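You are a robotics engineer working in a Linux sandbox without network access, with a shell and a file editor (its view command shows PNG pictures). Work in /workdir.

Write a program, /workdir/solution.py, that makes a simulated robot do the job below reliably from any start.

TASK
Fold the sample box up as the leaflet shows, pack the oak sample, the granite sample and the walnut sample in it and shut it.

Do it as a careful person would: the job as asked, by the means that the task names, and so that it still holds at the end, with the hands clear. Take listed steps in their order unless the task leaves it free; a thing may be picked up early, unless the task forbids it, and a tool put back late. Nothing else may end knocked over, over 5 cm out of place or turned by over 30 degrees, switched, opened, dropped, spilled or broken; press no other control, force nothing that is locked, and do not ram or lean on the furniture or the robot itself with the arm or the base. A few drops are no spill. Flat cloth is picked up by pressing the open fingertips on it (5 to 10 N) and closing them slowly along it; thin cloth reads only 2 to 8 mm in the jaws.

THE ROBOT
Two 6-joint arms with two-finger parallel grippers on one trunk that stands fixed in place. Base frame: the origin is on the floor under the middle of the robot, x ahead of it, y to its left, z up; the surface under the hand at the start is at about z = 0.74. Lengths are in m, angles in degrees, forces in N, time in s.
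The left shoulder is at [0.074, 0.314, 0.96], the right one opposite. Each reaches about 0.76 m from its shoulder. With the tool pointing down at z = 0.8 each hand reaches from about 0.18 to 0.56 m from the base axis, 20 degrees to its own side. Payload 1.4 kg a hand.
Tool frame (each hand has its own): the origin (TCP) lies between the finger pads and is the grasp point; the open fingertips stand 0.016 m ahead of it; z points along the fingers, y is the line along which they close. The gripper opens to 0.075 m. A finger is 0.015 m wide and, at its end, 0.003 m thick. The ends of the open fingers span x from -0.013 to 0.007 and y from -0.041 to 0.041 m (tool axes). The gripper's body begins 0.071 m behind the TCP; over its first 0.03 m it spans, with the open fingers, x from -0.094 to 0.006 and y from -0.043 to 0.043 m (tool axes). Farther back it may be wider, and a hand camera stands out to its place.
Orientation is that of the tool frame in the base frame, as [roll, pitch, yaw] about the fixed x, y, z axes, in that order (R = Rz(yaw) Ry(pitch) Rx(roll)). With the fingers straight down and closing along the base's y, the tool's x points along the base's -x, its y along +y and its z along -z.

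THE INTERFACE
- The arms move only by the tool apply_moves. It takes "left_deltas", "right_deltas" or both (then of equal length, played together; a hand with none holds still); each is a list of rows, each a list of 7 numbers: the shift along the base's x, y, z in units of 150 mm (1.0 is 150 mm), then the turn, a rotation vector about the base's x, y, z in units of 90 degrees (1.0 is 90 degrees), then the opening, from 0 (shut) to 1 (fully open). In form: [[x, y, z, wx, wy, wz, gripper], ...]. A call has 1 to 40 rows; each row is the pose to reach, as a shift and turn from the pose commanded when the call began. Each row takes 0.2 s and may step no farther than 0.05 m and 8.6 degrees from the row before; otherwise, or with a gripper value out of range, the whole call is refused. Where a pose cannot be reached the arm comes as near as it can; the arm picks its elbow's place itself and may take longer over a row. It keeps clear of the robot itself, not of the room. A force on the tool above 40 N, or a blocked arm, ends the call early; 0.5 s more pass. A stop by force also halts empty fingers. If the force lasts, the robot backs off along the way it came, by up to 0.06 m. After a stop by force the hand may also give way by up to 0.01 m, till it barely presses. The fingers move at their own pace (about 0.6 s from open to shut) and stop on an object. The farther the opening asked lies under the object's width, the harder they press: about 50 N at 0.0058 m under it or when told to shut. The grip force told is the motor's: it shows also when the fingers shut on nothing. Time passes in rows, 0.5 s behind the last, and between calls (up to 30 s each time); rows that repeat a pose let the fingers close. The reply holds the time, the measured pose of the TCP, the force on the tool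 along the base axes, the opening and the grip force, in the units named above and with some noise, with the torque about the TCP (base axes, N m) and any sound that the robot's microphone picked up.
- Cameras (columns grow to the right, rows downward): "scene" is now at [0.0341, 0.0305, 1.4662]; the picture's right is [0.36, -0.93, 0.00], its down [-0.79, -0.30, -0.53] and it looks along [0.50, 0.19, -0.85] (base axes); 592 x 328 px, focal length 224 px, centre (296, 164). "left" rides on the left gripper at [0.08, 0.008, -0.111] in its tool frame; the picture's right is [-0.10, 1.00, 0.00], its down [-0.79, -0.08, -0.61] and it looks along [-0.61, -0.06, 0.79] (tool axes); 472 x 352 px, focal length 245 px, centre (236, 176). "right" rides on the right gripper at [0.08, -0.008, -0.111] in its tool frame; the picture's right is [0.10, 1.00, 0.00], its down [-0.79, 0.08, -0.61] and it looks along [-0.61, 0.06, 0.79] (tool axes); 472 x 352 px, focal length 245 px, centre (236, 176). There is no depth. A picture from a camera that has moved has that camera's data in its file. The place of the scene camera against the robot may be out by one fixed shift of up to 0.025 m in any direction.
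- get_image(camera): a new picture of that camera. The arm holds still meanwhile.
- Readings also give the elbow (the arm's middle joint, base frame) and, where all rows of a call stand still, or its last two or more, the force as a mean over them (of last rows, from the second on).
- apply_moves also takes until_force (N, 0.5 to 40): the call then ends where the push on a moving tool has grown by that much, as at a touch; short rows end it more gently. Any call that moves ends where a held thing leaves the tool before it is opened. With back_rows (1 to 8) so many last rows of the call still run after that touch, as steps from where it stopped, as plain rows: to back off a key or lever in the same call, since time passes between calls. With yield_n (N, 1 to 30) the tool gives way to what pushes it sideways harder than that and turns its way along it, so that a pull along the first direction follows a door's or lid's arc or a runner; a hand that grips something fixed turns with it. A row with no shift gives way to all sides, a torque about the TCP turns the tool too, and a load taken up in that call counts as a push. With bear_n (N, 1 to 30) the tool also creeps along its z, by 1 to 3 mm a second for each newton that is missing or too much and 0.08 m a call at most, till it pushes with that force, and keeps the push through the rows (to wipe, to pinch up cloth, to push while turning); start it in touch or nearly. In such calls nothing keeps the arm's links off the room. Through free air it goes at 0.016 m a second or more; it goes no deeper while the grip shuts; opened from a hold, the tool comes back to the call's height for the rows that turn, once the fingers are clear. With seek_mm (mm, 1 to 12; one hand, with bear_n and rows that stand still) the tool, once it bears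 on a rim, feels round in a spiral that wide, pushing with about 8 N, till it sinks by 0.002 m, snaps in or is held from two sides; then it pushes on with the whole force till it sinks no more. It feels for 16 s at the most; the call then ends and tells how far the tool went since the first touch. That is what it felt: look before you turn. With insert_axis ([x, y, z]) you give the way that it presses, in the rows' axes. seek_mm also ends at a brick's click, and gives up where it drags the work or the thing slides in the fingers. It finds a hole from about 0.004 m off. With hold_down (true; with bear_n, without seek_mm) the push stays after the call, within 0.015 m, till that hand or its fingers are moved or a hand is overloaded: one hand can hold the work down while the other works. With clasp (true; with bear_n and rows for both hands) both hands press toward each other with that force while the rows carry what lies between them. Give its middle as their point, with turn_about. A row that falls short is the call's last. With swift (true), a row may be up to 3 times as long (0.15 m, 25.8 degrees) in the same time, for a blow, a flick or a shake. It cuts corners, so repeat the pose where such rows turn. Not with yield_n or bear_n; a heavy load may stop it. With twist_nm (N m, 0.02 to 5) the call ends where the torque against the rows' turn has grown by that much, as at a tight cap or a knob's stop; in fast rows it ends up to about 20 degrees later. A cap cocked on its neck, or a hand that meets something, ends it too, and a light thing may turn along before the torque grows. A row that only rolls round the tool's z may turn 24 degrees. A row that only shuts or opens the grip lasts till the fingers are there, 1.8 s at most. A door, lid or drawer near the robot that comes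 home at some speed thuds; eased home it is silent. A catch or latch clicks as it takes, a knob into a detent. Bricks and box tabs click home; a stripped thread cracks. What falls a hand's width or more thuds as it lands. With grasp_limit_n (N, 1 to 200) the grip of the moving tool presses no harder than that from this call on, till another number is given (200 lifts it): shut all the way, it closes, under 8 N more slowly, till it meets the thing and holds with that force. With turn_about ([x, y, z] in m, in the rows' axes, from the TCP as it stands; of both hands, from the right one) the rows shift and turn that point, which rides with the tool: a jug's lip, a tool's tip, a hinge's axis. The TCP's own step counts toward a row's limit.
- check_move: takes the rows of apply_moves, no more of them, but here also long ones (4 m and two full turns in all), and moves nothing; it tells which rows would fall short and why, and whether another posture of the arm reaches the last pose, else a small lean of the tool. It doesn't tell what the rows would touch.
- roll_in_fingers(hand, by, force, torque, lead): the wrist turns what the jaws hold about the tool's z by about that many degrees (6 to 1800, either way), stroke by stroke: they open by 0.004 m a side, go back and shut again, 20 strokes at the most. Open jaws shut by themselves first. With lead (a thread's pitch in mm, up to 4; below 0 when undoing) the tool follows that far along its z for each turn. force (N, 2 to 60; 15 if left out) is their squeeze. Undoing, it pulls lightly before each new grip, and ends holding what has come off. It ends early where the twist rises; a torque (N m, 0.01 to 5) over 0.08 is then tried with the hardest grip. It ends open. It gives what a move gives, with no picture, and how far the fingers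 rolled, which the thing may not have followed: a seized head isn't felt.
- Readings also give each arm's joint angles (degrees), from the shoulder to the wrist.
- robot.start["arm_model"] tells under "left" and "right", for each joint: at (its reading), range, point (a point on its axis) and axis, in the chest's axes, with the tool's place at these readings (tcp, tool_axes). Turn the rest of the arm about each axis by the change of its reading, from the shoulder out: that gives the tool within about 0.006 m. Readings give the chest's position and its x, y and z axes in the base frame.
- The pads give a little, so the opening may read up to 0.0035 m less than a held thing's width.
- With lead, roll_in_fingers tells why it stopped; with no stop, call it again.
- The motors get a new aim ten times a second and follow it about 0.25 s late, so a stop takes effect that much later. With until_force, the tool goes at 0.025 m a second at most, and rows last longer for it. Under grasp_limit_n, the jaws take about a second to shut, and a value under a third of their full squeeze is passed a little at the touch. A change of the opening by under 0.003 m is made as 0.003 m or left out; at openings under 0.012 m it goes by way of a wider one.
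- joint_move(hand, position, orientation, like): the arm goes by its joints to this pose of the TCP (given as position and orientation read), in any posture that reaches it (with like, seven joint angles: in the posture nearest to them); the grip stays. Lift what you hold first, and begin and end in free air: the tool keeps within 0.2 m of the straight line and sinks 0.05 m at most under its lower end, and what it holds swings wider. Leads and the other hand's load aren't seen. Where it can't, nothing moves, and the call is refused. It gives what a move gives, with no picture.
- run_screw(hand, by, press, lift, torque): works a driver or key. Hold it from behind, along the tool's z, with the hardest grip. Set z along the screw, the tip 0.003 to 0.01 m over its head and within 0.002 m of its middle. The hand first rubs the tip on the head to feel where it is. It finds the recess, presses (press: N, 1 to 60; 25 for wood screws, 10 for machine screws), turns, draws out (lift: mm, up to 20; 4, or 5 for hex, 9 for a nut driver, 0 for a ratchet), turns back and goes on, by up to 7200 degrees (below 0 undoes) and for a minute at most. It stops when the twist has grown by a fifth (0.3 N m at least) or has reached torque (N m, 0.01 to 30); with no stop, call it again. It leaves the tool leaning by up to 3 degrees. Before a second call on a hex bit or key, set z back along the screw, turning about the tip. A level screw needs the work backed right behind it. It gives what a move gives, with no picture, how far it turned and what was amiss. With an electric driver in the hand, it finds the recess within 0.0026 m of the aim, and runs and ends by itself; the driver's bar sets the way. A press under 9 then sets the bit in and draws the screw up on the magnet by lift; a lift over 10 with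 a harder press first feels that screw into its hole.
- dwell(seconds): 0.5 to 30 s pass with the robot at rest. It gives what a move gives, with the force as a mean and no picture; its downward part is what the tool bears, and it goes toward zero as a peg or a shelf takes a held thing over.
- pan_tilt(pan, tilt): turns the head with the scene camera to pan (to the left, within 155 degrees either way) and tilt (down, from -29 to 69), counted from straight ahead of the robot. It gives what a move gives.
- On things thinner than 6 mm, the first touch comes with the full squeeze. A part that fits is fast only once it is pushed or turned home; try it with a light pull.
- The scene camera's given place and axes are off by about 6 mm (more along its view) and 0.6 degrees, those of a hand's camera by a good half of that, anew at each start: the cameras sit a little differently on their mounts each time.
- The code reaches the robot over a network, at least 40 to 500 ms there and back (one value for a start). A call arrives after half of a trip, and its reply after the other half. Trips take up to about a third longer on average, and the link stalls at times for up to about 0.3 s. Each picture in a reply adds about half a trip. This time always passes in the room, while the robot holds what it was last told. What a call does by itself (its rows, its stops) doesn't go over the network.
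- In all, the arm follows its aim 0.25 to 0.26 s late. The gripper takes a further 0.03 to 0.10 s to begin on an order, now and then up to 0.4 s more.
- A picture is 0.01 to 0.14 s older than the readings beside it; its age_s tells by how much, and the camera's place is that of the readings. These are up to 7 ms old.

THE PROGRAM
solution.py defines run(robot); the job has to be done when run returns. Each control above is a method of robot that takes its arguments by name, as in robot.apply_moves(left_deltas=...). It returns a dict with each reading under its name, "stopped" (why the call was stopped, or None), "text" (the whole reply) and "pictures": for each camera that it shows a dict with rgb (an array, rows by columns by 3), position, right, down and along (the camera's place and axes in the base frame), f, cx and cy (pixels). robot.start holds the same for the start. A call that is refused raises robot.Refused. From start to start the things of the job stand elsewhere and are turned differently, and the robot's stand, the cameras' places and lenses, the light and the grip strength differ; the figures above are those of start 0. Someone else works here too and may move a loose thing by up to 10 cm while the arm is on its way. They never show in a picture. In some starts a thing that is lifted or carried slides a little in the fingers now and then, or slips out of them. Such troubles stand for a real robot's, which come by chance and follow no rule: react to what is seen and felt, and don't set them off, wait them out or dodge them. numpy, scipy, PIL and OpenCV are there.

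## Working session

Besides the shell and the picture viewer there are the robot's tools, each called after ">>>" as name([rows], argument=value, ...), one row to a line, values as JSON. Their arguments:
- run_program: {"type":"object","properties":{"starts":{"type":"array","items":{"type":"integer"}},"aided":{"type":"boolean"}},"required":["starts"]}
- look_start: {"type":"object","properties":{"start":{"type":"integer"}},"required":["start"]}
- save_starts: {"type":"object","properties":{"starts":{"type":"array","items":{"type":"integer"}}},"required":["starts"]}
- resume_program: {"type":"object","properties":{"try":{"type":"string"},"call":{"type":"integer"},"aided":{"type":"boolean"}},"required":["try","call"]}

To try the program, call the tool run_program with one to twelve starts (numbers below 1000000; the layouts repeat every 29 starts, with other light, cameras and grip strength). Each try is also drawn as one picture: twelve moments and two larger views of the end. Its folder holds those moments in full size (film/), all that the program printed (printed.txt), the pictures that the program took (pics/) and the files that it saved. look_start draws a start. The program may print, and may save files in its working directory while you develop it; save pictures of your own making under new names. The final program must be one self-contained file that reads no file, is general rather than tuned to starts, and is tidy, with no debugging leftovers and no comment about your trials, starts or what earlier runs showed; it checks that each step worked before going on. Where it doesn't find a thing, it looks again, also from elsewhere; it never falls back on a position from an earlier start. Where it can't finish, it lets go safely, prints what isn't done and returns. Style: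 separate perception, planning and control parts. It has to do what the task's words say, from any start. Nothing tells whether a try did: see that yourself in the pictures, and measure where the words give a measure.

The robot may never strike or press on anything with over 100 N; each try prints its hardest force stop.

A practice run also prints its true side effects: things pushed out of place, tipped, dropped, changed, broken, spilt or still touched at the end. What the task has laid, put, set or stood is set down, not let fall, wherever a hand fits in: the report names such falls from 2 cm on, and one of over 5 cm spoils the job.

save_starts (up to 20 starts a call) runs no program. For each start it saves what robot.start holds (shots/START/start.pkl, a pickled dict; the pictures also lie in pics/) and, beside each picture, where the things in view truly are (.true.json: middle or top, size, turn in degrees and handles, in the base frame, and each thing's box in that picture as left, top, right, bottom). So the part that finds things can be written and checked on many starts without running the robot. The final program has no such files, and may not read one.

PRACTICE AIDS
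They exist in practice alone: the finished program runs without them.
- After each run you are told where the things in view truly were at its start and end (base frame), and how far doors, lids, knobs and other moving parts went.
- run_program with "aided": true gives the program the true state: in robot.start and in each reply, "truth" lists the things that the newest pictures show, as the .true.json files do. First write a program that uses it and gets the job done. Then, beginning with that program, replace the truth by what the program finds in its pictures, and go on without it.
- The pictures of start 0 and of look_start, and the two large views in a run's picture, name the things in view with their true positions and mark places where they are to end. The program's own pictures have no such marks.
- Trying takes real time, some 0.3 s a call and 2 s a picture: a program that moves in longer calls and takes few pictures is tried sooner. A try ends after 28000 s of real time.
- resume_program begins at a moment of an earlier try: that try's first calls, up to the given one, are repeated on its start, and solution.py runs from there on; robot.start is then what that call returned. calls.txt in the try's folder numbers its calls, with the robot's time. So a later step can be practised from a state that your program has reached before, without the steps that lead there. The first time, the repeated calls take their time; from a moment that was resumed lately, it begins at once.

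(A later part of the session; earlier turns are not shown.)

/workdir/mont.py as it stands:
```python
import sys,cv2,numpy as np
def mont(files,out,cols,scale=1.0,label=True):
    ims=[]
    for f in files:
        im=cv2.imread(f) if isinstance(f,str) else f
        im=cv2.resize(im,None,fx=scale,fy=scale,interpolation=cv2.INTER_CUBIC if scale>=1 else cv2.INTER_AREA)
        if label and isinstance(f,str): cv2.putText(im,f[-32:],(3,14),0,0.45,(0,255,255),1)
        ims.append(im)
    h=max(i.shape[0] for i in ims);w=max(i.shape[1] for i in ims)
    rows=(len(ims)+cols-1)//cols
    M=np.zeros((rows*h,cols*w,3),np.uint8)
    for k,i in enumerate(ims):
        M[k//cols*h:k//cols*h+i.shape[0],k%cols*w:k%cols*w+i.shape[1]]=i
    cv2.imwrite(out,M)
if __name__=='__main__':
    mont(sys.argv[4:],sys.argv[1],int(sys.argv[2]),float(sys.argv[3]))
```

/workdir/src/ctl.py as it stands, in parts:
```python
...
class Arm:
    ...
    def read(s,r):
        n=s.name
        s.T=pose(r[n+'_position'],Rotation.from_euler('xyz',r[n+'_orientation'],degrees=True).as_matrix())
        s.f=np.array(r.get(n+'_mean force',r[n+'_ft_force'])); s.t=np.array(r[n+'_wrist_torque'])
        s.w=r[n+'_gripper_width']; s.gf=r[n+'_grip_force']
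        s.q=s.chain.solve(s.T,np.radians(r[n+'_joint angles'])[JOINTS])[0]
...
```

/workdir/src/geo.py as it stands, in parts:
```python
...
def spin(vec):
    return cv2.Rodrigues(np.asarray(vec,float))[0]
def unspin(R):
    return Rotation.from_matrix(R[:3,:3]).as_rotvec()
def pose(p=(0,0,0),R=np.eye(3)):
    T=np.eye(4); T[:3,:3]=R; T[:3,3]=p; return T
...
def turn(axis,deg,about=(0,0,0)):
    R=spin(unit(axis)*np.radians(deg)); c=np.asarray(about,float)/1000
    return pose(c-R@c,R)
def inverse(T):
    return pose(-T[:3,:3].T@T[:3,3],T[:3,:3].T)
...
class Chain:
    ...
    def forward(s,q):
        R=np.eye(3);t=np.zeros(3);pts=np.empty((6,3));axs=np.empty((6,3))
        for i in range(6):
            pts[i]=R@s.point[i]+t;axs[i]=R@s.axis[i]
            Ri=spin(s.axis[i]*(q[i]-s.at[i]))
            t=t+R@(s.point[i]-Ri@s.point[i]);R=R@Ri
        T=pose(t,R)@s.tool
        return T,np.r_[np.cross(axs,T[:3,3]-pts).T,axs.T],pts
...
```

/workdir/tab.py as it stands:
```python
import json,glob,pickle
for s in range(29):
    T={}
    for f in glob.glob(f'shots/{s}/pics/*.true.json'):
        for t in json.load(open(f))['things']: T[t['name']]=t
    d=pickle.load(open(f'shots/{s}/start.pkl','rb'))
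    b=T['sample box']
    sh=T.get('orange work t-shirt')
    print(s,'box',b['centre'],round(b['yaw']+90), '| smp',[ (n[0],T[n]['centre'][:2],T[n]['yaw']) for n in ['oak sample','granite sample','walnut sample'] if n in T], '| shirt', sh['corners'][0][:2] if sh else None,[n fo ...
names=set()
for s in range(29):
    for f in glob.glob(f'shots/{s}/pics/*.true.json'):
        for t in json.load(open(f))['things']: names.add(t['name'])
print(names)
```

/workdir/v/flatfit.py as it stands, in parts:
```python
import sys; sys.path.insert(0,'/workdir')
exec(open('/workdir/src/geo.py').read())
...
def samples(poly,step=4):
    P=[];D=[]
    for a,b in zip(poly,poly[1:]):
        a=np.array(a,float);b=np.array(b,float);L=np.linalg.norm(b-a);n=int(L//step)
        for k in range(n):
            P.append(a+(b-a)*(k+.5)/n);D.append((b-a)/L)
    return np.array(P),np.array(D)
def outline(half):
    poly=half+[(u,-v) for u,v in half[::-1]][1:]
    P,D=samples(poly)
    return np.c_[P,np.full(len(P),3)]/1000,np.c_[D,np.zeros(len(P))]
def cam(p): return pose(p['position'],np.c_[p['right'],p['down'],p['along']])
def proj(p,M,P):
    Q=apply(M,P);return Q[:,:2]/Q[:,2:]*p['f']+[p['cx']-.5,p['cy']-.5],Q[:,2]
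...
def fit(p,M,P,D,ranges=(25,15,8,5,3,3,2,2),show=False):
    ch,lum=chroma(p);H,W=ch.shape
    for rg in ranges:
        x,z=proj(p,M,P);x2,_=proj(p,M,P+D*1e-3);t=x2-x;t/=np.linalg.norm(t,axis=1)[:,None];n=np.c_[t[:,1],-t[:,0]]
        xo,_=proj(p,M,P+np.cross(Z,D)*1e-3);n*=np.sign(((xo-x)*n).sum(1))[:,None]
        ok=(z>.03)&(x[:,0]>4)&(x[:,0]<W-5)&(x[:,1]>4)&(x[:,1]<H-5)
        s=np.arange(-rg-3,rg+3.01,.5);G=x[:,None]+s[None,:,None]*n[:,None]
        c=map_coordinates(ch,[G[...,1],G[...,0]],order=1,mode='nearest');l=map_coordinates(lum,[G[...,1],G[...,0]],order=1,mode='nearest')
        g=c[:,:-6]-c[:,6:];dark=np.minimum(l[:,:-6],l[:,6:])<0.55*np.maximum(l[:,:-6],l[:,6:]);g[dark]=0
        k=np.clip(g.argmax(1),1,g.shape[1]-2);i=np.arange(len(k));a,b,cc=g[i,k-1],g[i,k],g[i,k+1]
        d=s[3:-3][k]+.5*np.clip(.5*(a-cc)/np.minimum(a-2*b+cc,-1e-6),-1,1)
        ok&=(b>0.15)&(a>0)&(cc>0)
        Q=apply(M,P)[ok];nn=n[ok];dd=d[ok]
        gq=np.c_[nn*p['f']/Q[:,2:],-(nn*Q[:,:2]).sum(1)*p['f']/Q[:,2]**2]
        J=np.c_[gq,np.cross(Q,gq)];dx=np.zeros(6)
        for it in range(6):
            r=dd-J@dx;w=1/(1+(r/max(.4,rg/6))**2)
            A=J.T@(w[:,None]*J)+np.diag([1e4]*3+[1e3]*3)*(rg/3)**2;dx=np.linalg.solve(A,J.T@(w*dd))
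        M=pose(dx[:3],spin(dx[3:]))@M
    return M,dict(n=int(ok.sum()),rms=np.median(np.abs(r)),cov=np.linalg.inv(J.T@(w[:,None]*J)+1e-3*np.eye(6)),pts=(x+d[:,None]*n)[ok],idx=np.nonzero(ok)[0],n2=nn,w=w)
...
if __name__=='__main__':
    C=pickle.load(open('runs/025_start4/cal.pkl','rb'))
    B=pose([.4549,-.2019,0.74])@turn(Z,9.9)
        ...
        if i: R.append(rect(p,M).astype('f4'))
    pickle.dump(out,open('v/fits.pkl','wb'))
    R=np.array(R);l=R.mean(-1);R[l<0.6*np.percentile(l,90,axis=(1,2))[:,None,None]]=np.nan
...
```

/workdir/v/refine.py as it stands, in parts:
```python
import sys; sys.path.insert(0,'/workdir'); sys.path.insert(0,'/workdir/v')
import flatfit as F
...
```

```bash
cd /workdir && python3 - <<'E'
import re
s=open('v/flatfit.py').read()
s=re.sub(r'\nhalf=.*\n','\nhalf=[(-180.3,0),(-180.3,36),(-182.7,39),(-182.7,68),(-180.3,70),(-180.3,96),(-133,98.5),(-133,103),(-133,139.5),(-114,148.7),(-73,148.7),(-73,150.5),(73,150.5),(73,148),(111,148),(130,138.5),(130,103),(132,100),(137,111),(149,123),(161,130.5),(173,137.3),(246,137.3),(263,97),(269.5,91),(310,79.5),(310,0)]\n',s)
s=s.replace("    P,D=samples(poly)\n    return np.c_[P,np.full(len(P),3)]","    P,D=samples(poly)\n    return np.c_[P,np.full(len(P),3.)]")
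s=s.replace("    for rg in ranges:\n","    for rg in ranges:\n        P=P.copy();P[:,2]=np.where(((P-inverse(M)[:3,3])*np.cross(Z,D)).sum(1)>0,0.003,0.001)\n")
open('v/flatfit.py','w').write(s)
E
python3 v/flatfit.py 2>&1 | grep -v -i Warn | cut -c1-90
cat > v/armfit.py <<'E'
import sys; sys.path.insert(0,'/workdir'); sys.path.insert(0,'/workdir/v')
from flatfit import *
from scipy.optimize import least_squares
C=pickle.load(open('runs/025_start4/cal.pkl','rb'));fits=pickle.load(open('v/fits.pkl','rb'))
chest=pose(C['chest'][0],Rotation.from_matrix(np.array(C['chest'][1]).T).as_matrix())
B=pose([.4549,-.2019,0.74])@turn(Z,9.9)
def small(x): return pose(x[:3]/1000,spin(np.radians(x[3:])))
for arm in ('right','left'):
    ch=Chain(C['model'][arm],chest)
    D=[(r,M) for r,(M,i) in zip(C['rec'],fits) if r['cam']==arm]
    print(arm,'mount',[(inverse(r['T'])@cam(r['pic']))[:3,3].round(4) for r,M in D[:2]])
    def res(x,use):
        x=x*use;out=[]
        for r,M in D:
            K=inverse(r['T'])@cam(r['pic'])
            T,J,pts=ch.forward(r['q'])
            com=T[:3,3]-0.12*T[:3,2]
            tq=np.array([np.cross(J[3:,i],com-pts[i])[2] for i in range(6)])*-10
            q=r['q']+np.radians(x[:6]+x[6:12]*tq+x[12:18]*np.sign(r['qa']-r['q0']))
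            Tt=pose(ch.point[0])@small(x[18:24])@pose(-ch.point[0])@ch.forward(q)[0]
            Tm=B@inverse(M)@inverse(K@small(x[24:30]))
            out.append(np.r_[(Tm-Tt)[:3,3]*1000,np.degrees(unspin(Tm[:3,:3]@Tt[:3,:3].T))*4])
        return np.array(out)
    sd=np.r_[[2]*6,[1]*6,[.3]*6,[5]*3,[1]*3,[3]*3,[.5]*3]
    for name,grp in [('none',[]),('off',[0]),('off+cam',[0,4]),('base+cam',[3,4]),('off+cam+flex',[0,4,1]),('off+cam+lash',[0,4,2]),('off+cam+base',[0,4,3]),('all',[0,1,2,3,4])]:
        use=np.repeat([i in grp for i in range(5)],6)
        o=least_squares(lambda x:np.r_[res(x,use).ravel(),x/sd*.7],np.zeros(30))
        r=res(o.x,use)
        print(name,'rms',np.sqrt((r**2).mean(0)).round(1),*[f'\n      {i}{o.x[6*i:6*i+6].round(2)}' for i in grp])
E
python3 v/armfit.py
```

```text
  im=np.nan_to_num(np.nanmedian(R,0)).clip(0,255).astype('u1')
0 scene 373 0.12 dp [20.3 -2.7 -7.8] dr [ 0.  -0.1  0.2] sd [1.1 1.6 0.5 0.1 0.1 0.1]
1 right 157 0.18 dp [-1.6 -0.3  9.3] dr [-0.4  1.   0.4] sd [0.4 0.2 0.1 0.  0.1 0.1]
2 right 195 0.14 dp [ 2.9 -3.6  7.3] dr [0.4 0.6 0.9] sd [0.4 0.4 0.1 0.  0.1 0. ]
3 right 213 0.14 dp [-2.3 -1.9  4.6] dr [0.9 0.4 0.7] sd [0.3 0.3 0.4 0.  0.  0. ]
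4 right 201 0.2 dp [-8.9 -2.8  2.2] dr [-0.9  0.4  0.7] sd [0.4 0.1 0.1 0.  0.  0. ]
5 right 185 0.15 dp [-2.7 -0.3  1. ] dr [-0.9  0.4 -0.1] sd [0.5 0.4 0.4 0.1 0.1 0. ]
6 right 193 0.13 dp [-1.3 -0.3  9.1] dr [-0.2  1.1  0.5] sd [0.5 0.2 0.1 0.  0.1 0.1]
7 right 228 0.17 dp [ 3.  -1.9  7.6] dr [-0.5  1.6  0.6] sd [0.2 0.2 0.1 0.  0.  0. ]
8 right 185 0.18 dp [1.6 0.5 6.5] dr [-0.3  0.6  0.3] sd [0.2 0.2 0.1 0.  0.  0. ]
9 right 231 0.19 dp [0.2 1.2 7.1] dr [-0.1  1.   0.1] sd [0.2 0.2 0.1 0.  0.  0. ]
10 right 202 0.16 dp [-1.8 -3.2  6.7] dr [-0.2  1.4  0.7] sd [0.3 0.2 0.1 0.  0.  0. ]
11 right 196 0.27 dp [-3.3 -2.   7.2] dr [-0.2  1.3  0.3] sd [0.4 0.2 0.1 0.  0.1 0. ]
12 right 189 0.29 dp [-0.  -0.9  9.7] dr [-0.1  0.6  0.6] sd [0.3 0.1 0.1 0.  0.  0. ]
13 right 157 0.2 dp [-0.7 -0.7  8.6] dr [-0.2  0.9  0.4] sd [0.4 0.2 0.1 0.  0.1 0.1]
14 right 170 0.16 dp [-1.2 -0.7  7.5] dr [-0.2  1.3  0.1] sd [0.6 0.3 0.3 0.  0.1 0.1]
15 left 298 0.25 dp [7.6 5.1 4.9] dr [2.6 1.8 1.7] sd [0.2 0.2 0.1 0.  0.  0. ]
16 left 254 0.22 dp [7.4 6.7 3.4] dr [2.6 2.  1.8] sd [0.2 0.2 0.1 0.  0.  0. ]
17 left 179 0.17 dp [ 9.9  8.1 -0.7] dr [2.7 1.9 1.9] sd [0.4 0.5 0.2 0.1 0.1 0.1]
18 left 196 0.18 dp [2.9 4.1 0.9] dr [2.1 2.2 1.5] sd [0.2 0.1 0.1 0.  0.  0. ]
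19 left 147 0.15 dp [10.6  9.2 -3.9] dr [2.9 2.  1.9] sd [0.2 0.2 0.1 0.  0.  0. ]
20 left 212 0.17 dp [ 4.2  2.1 -0.5] dr [2.3 2.5 1.4] sd [0.5 0.2 0.2 0.  0.1 0. ]
21 left 286 0.28 dp [6.9 3.2 5.3] dr [2.6 1.8 1.6] sd [0.2 0.2 0.1 0.  0.  0. ]
22 left 198 0.19 dp [6.2 5.2 2.1] dr [2.5 2.1 1.8] sd [0.5 0.3 0.2 0.1 0.1 0. ]
right mount [array([ 0.08 , -0.008, -0.11 ]), array([ 0.08 , -0.009, -0.111])]
none rms [3.8 1.6 6.3 2.  3.9 2. ]
off rms [2.9 1.5 2.4 0.8 1.3 1.3] 
      0[ 0.   -0.12 -1.01  2.15 -0.06 -0.34]
off+cam rms [2.  1.4 1.3 0.8 1.2 1. ] 
      0[-0.11  0.31 -1.15  1.78  0.17 -0.44] 
      4[ 1.57  0.49 -3.74  0.1   0.27  0.14]
base+cam rms [1.8 1.2 1.1 1.8 1.4 0.9] 
      3[ 0.79 -3.86  9.34 -0.41  0.72  0.37] 
      4[ 1.63 -0.26 -3.04  0.13  0.27  0.17]
off+cam+flex rms [2.1 1.  1.1 0.8 0.9 0.9] 
      0[-0.12 -0.73  0.3   2.4   0.16 -0.46] 
      4[ 1.57  0.32 -3.05 -0.01  0.24  0.13] 
      1[ 0.    0.32 -0.83  0.84 -0.25  1.37]
off+cam+lash rms [1.9 1.1 1.  0.8 1.2 0.8] 
      0[-0.06  0.59 -1.41  1.78  0.13 -0.43] 
      4[ 1.55  0.22 -5.26  0.02  0.22  0.09] 
      2[-0.23 -0.06 -0.11 -0.12  0.02 -0.01]
off+cam+base rms [1.3 1.  0.9 0.6 1.1 0.9] 
      0[ 0.33  0.29  1.42 -0.11 -0.17  0.09] 
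      4[ 1.41  3.08 -7.1   0.17  0.28  0.12] 
      3[ 7.16 -2.88  1.9  -0.22 -0.79  0.08]
all rms [1.2 0.7 0.4 0.5 0.7 0.7] 
      0[ 0.36 -0.19  1.4   0.41 -0.17  0.1 ] 
      1[-0.    0.16 -0.13  0.7   0.12  0.25] 
      2[-0.18 -0.06 -0.05 -0.03 -0.05 -0.05] 
      3[ 7.7  -2.84  0.85 -0.21 -0.82  0.09] 
      4[ 1.56  2.42 -8.17  0.13  0.27  0.12]
left mount [array([ 0.081,  0.008, -0.11 ]), array([ 0.081,  0.008, -0.11 ])]
none rms [ 6.8 11.4  4.8 10.1  8.2  6.8]
off rms [2.9 5.4 1.9 1.5 1.6 0.8] 
      0[-1.21  1.68 -2.65  3.73  0.24  0.35]
off+cam rms [0.9 1.  1.1 0.4 0.5 0.5] 
      0[-0.86  2.09 -2.08  3.34  0.28  0.49] 
      4[ 4.59  7.88 -0.6  -0.22  0.28 -0.17]
base+cam rms [1.4 0.9 1.8 0.5 0.4 0.5] 
      3[-3.77  1.91 25.11  2.88  1.92  1.15] 
      4[ 3.    4.27  2.1  -0.35  0.39 -0.48]
off+cam+flex rms [0.9 1.  0.9 0.5 0.4 0.4] 
      0[-0.86  2.49 -2.92  3.    0.26  0.49] 
      4[ 4.55  6.96 -0.44  0.3   0.26 -0.19] 
      1[-0.   -0.16  0.42  0.21  1.42 -0.58]
off+cam+lash rms [0.8 0.9 0.4 0.7 0.5 0.4] 
      0[-0.87  2.08 -2.14  3.29  0.33  0.48] 
      4[ 4.29  7.71 -0.75 -0.15  0.2  -0.21] 
      2[-0.05 -0.11  0.01 -0.05 -0.05  0.02]
off+cam+base rms [0.8 0.7 0.7 0.4 0.3 0.6] 
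      0[-0.51  0.23 -0.05  3.11 -0.08  0.87] 
      4[ 4.    3.98  2.01 -0.35  0.24 -0.18] 
      3[ 5.7  -1.9   0.38  0.5  -0.24  0.13]
all rms [0.5 0.4 0.3 0.4 0.3 0.2] 
      0[-0.31  0.15  0.36  2.69  0.17  1.09] 
      1[ 0.    0.07 -0.11 -0.12  0.22 -0.4 ] 
      2[-0.1  -0.07  0.02 -0.04 -0.02 -0.07] 
      3[ 7.13 -0.45  2.79  0.39 -0.17  0.08] 
      4[ 3.46  3.42  1.68 -0.24  0.16 -0.23]
```

```bash
cd /workdir && cat > v/tips.py <<'E'
import sys; sys.path.insert(0,'/workdir'); sys.path.insert(0,'/workdir/v')
from flatfit import *
C=pickle.load(open('runs/025_start4/cal.pkl','rb'))
ims=[]
for arm in ('right','left'):
    D=[r for r in C['rec'] if r['cam']==arm]
    a=np.percentile([r['pic']['rgb'].astype('f4') for r in D],70,axis=0)
    p=D[0]['pic'];M=inverse(cam(p))@D[0]['T']
    im=cv2.resize((255*(a[150:,60:420,::-1]/255)**.6).astype('u1'),None,fx=4,fy=4,interpolation=cv2.INTER_CUBIC)
    for s in (1,-1):
        for q in [(6,37.5,16),(-5,37.5,16),(6,40,16),(-5,40,16),(6,37.5,0),(6,42.5,0),(-19.4,37.5,0),(6,37.5,-52),(6,61.5,-52),(-66,37.5,-52)]:
            x=proj(p,M,np.array([q])*[1,s,1]/1000)[0][0];cv2.circle(im,(int((x[0]-60+.5)*4),int((x[1]-150+.5)*4)),3,(0,0,255),-1)
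    ims.append(im)
mont(ims,'v/a.png',1,.9)
E
python3 v/tips.py; python3 tab.py | head -40
```

```text
0 box [0.408, -0.082, 0.742] -7 | smp [('o', [0.595, 0.387], 175.0), ('g', [0.586, 0.281], 175.0), ('w', [0.577, 0.175], 175.0)] | shirt [0.249, 0.066] []
1 box [0.466, -0.3, 0.741] -12 | smp [('o', [0.679, 0.131], -180.0), ('g', [0.68, 0.025], -180.0), ('w', [0.68, -0.081], -180.0)] | shirt [0.299, -0.084] []
2 box [0.454, -0.297, 0.741] -36 | smp [('o', [0.657, 0.135], -178.0), ('g', [0.661, 0.029], -178.0), ('w', [0.665, -0.077], -178.0)] | shirt [0.299, -0.084] []
3 box [0.443, -0.255, 0.741] -20 | smp [('o', [0.553, 0.227], 178.0), ('g', [0.549, 0.121], 178.0), ('w', [0.544, 0.015], 178.0)] | shirt [0.199, 0.016] []
4 box [0.455, -0.202, 0.741] 10 | smp [('o', [0.58, 0.24], -178.0), ('g', [0.583, 0.134], -178.0), ('w', [0.587, 0.028], -178.0)] | shirt [0.249, 0.016] []
5 box [0.338, -0.361, 0.741] 10 | smp [('o', [0.529, 0.084], 179.0), ('g', [0.528, -0.022], 179.0), ('w', [0.527, -0.128], 179.0)] | shirt None []
6 box [0.398, -0.187, 0.741] -25 | smp [('o', [0.568, 0.272], -180.0), ('g', [0.569, 0.166], -180.0), ('w', [0.57, 0.06], -180.0)] | shirt [0.249, 0.016] []
7 box [0.418, -0.229, 0.742] -24 | smp [('o', [0.651, 0.146], -179.0), ('g', [0.654, 0.04], -179.0), ('w', [0.656, -0.066], -179.0)] | shirt None []
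8 box [0.413, -0.183, 0.741] -18 | smp [('o', [0.532, 0.275], -177.0), ('g', [0.538, 0.169], -177.0), ('w', [0.544, 0.064], -177.0)] | shirt [0.199, 0.016] []
9 box [0.32, -0.207, 0.741] -7 | smp [('o', [0.612, 0.017], 18.0), ('g', [0.579, 0.117], 18.0), ('w', [0.546, 0.218], 18.0)] | shirt None []
10 box [0.401, -0.206, 0.741] -25 | smp [('o', [0.593, 0.279], 173.0), ('g', [0.581, 0.174], 173.0), ('w', [0.568, 0.069], 173.0)] | shirt [0.199, 0.066] []
11 box [0.44, -0.333, 0.741] 9 | smp [('o', [0.531, -0.064], -2.0), ('g', [0.534, 0.042], -2.0), ('w', [0.537, 0.148], -2.0)] | shirt [0.199, -0.084] []
12 box [0.447, -0.271, 0.741] -19 | smp [('o', [0.56, 0.227], 178.0), ('g', [0.557, 0.121], 178.0), ('w', [0.554, 0.015], 178.0)] | shirt [0.199, 0.016] []
13 box [0.405, -0.342, 0.741] 9 | smp [('o', [0.559, 0.128], -174.0), ('g', [0.569, 0.022], -174.0), ('w', [0.579, -0.083], -174.0)] | shirt [0.199, -0.084] []
14 box [0.374, -0.258, 0.742] -22 | smp [('o', [0.586, 0.134], 170.0), ('g', [0.568, 0.029], 170.0), ('w', [0.55, -0.075], 170.0)] | shirt None []
15 box [0.41, -0.218, 0.741] -8 | smp [('o', [0.559, 0.187], -172.0), ('g', [0.574, 0.081], -172.0), ('w', [0.588, -0.024], -172.0)] | shirt [0.199, -0.034] []
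16 box [0.463, -0.272, 0.741] -19 | smp [('o', [0.569, 0.176], -180.0), ('g', [0.57, 0.07], -180.0), ('w', [0.571, -0.036], -180.0)] | shirt [0.249, -0.084] []
17 box [0.45, -0.129, 0.741] -30 | smp [('o', [0.626, 0.289], 178.0), ('g', [0.622, 0.183], 178.0), ('w', [0.619, 0.077], 178.0)] | shirt [0.299, 0.066] []
18 box [0.494, -0.195, 0.741] -35 | smp [('o', [0.572, 0.264], -174.0), ('g', [0.583, 0.159], -174.0), ('w', [0.593, 0.053], -174.0)] | shirt [0.249, 0.016] []
19 box [0.313, -0.259, 0.741] -17 | smp [('o', [0.563, 0.139], 177.0), ('g', [0.557, 0.033], 177.0), ('w', [0.551, -0.073], 177.0)] | shirt None []
20 box [0.422, -0.232, 0.741] -19 | smp [('o', [0.572, 0.22], 179.0), ('g', [0.57, 0.114], 179.0), ('w', [0.568, 0.008], 179.0)] | shirt None []
21 box [0.445, -0.369, 0.741] -23 | smp [('o', [0.53, 0.194], -179.0), ('g', [0.532, 0.088], -179.0), ('w', [0.534, -0.018], -179.0)] | shirt [0.199, -0.084] []
22 box [0.4, -0.203, 0.741] -37 | smp [('o', [0.597, 0.28], 168.0), ('g', [0.576, 0.176], 168.0), ('w', [0.555, 0.072], 168.0)] | shirt [0.199, 0.066] []
23 box [0.447, -0.277, 0.741] 1 | smp [('o', [0.541, 0.181], 179.0), ('g', [0.539, 0.075], 179.0), ('w', [0.538, -0.031], 179.0)] | shirt None []
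24 box [0.377, -0.146, 0.742] -29 | smp [('o', [0.578, 0.23], -179.0), ('g', [0.58, 0.124], -179.0), ('w', [0.581, 0.018], -179.0)] | shirt None []
25 box [0.43, -0.274, 0.741] 6 | smp [('o', [0.564, 0.184], 178.0), ('g', [0.561, 0.078], 178.0), ('w', [0.557, -0.027], 178.0)] | shirt None []
26 box [0.397, -0.27, 0.741] -2 | smp [('o', [0.571, 0.187], -170.0), ('g', [0.589, 0.082], -170.0), ('w', [0.606, -0.023], -170.0)] | shirt [0.199, -0.034] []
27 box [0.412, -0.265, 0.741] -11 | smp [('o', [0.589, 0.229], -180.0), ('g', [0.59, 0.123], -180.0), ('w', [0.591, 0.017], -180.0)] | shirt [0.199, 0.016] []
28 box [0.447, -0.283, 0.741] 2 | smp [('o', [0.526, 0.248], -179.0), ('g', [0.528, 0.142], -179.0), ('w', [0.529, 0.036], -179.0)] | shirt None []
{'sample box left back ear', 'sample box left front ear', 'walnut sample', 'sample box inside', 'sample box back wall', 'sample box left side', 'sample box left lid wing', 'sample box front wall', 'sample box right side', 'orange work t-shirt', 'oak sample', 'sample box right back ear', 'sample box inner wall', 'sample box right front ear', 'sample box wall top', 'granite sample', 'sample box leaflet', 'sample box', 'sample box lid', 'sample board'}
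```

View /workdir/v/a.png

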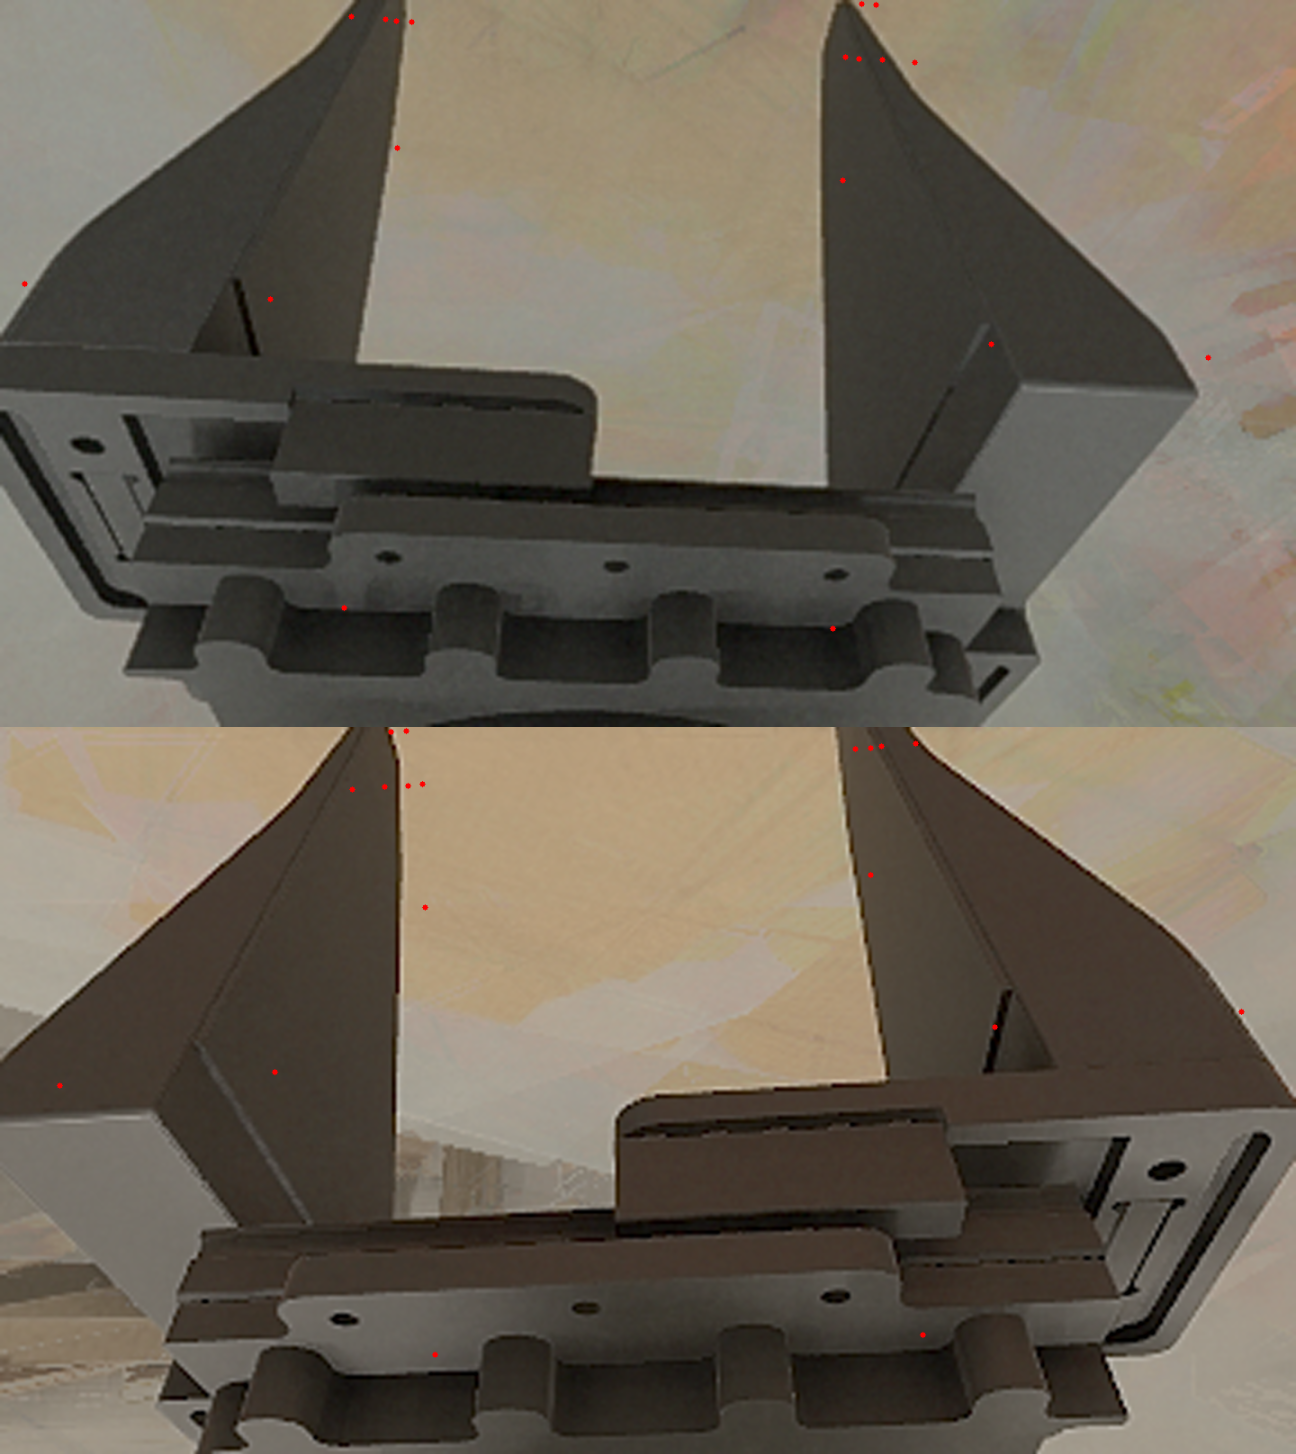

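```bash
cd /workdir && cat > v/tips2.py <<'E'
import sys; sys.path.insert(0,'/workdir'); sys.path.insert(0,'/workdir/v')
from flatfit import *
ims=[];out={}
for k in range(29):
    S=pickle.load(open(f'shots/{k}/start.pkl','rb'))
    for arm in ('left','right'):
        p=S['pictures'][arm];T=pose(S[arm+'_position'],Rotation.from_euler('xyz',S[arm+'_orientation'],degrees=True).as_matrix())
        M=inverse(cam(p))@T
        if k<2: print(arm,p['f'],p['cx'],p['cy'],inverse(M)[:3].round(4).tolist(),S[arm+'_gripper_width'])
        for s in (1,-1):
            x=proj(p,M,np.array([[5,38.7*s,16]])/1000)[0][0]
            r=20;z=6
            A=np.array([[1/z,0,x[0]-r],[0,1/z,x[1]-r]])
            im=cv2.warpAffine(p['rgb'].astype('f4').max(2),A,(2*r*z,2*r*z),flags=cv2.WARP_INVERSE_MAP|cv2.INTER_CUBIC)
            im=cv2.GaussianBlur(im,(0,0),2)
            bg=np.median(im[:8*z]);fg=np.percentile(im[-6*z:],15)
            m=(im<(bg+fg)/2).astype('u1');n,lab=cv2.connectedComponents(m);l=np.bincount(lab[-1][lab[-1]>0]).argmax() if lab[-1].any() else 0
            yy,xx=np.nonzero(lab==l);top=yy.min();t=np.array([xx[yy<=top+2*z].mean(),top])/z+x-r
            ray=inverse(M)[:3,:3]@np.r_[(t-[p['cx']-.5,p['cy']-.5])/p['f'],1]
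            if top>0: out.setdefault((arm,s),[]).append(np.r_[t-x,ray/ray[2],inverse(M)[:3,3],k])
            if k<8:
                v=cv2.cvtColor(im.clip(0,255).astype('u1'),cv2.COLOR_GRAY2BGR);cv2.circle(v,tuple(((t-x+r)*z).astype(int)),3,(0,0,255),-1);cv2.circle(v,(r*z,r*z),3,(255,0,0),-1);ims.append(v)
for k,v in out.items():
    v=np.array(v);m=np.median(v,0);print(k,len(v),'mean',v[:,:2].mean(0),'sd',v[:,:2].std(0),'at z=16:',(v[:,5:8]+v[:,2:5]*(0.016-v[:,7:8])).mean(0)*1000)
mont(ims,'v/a.png',8,.7)
E
python3 v/tips2.py
```

```text
left 245.3 236.0 176.0 [[-0.0968, -0.7881, -0.6079, 0.0805], [0.9953, -0.076, -0.06, 0.0074], [0.001, -0.6109, 0.7918, -0.1102]] 0.0749
right 245.3 236.0 176.0 [[0.0993, -0.7871, -0.6088, 0.0804], [0.9951, 0.0792, 0.0599, -0.0086], [0.0011, -0.6117, 0.7911, -0.1103]] 0.0749
left 245.3 236.0 176.0 [[-0.0998, -0.7885, -0.607, 0.0807], [0.995, -0.0787, -0.0612, 0.0076], [0.0005, -0.6101, 0.7923, -0.1102]] 0.0749
right 245.3 236.0 176.0 [[0.0959, -0.7883, -0.6078, 0.0809], [0.9954, 0.0756, 0.059, -0.008], [-0.0005, -0.6106, 0.7918, -0.1099]] 0.0749
('left', 1) 29 mean [ 1.916 -2.351] sd [5.205 5.067] at z=16: [ 6.419 39.706 16.   ]
('left', -1) 28 mean [-0.683 -1.262] sd [4.121 4.51 ] at z=16: [  5.875 -38.885  16.   ]
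('right', 1) 29 mean [0.199 0.121] sd [3.793 4.069] at z=16: [ 4.895 38.849 16.   ]
('right', -1) 29 mean [-1.521  0.195] sd [4.201 3.677] at z=16: [  4.758 -39.597  16.   ]
```

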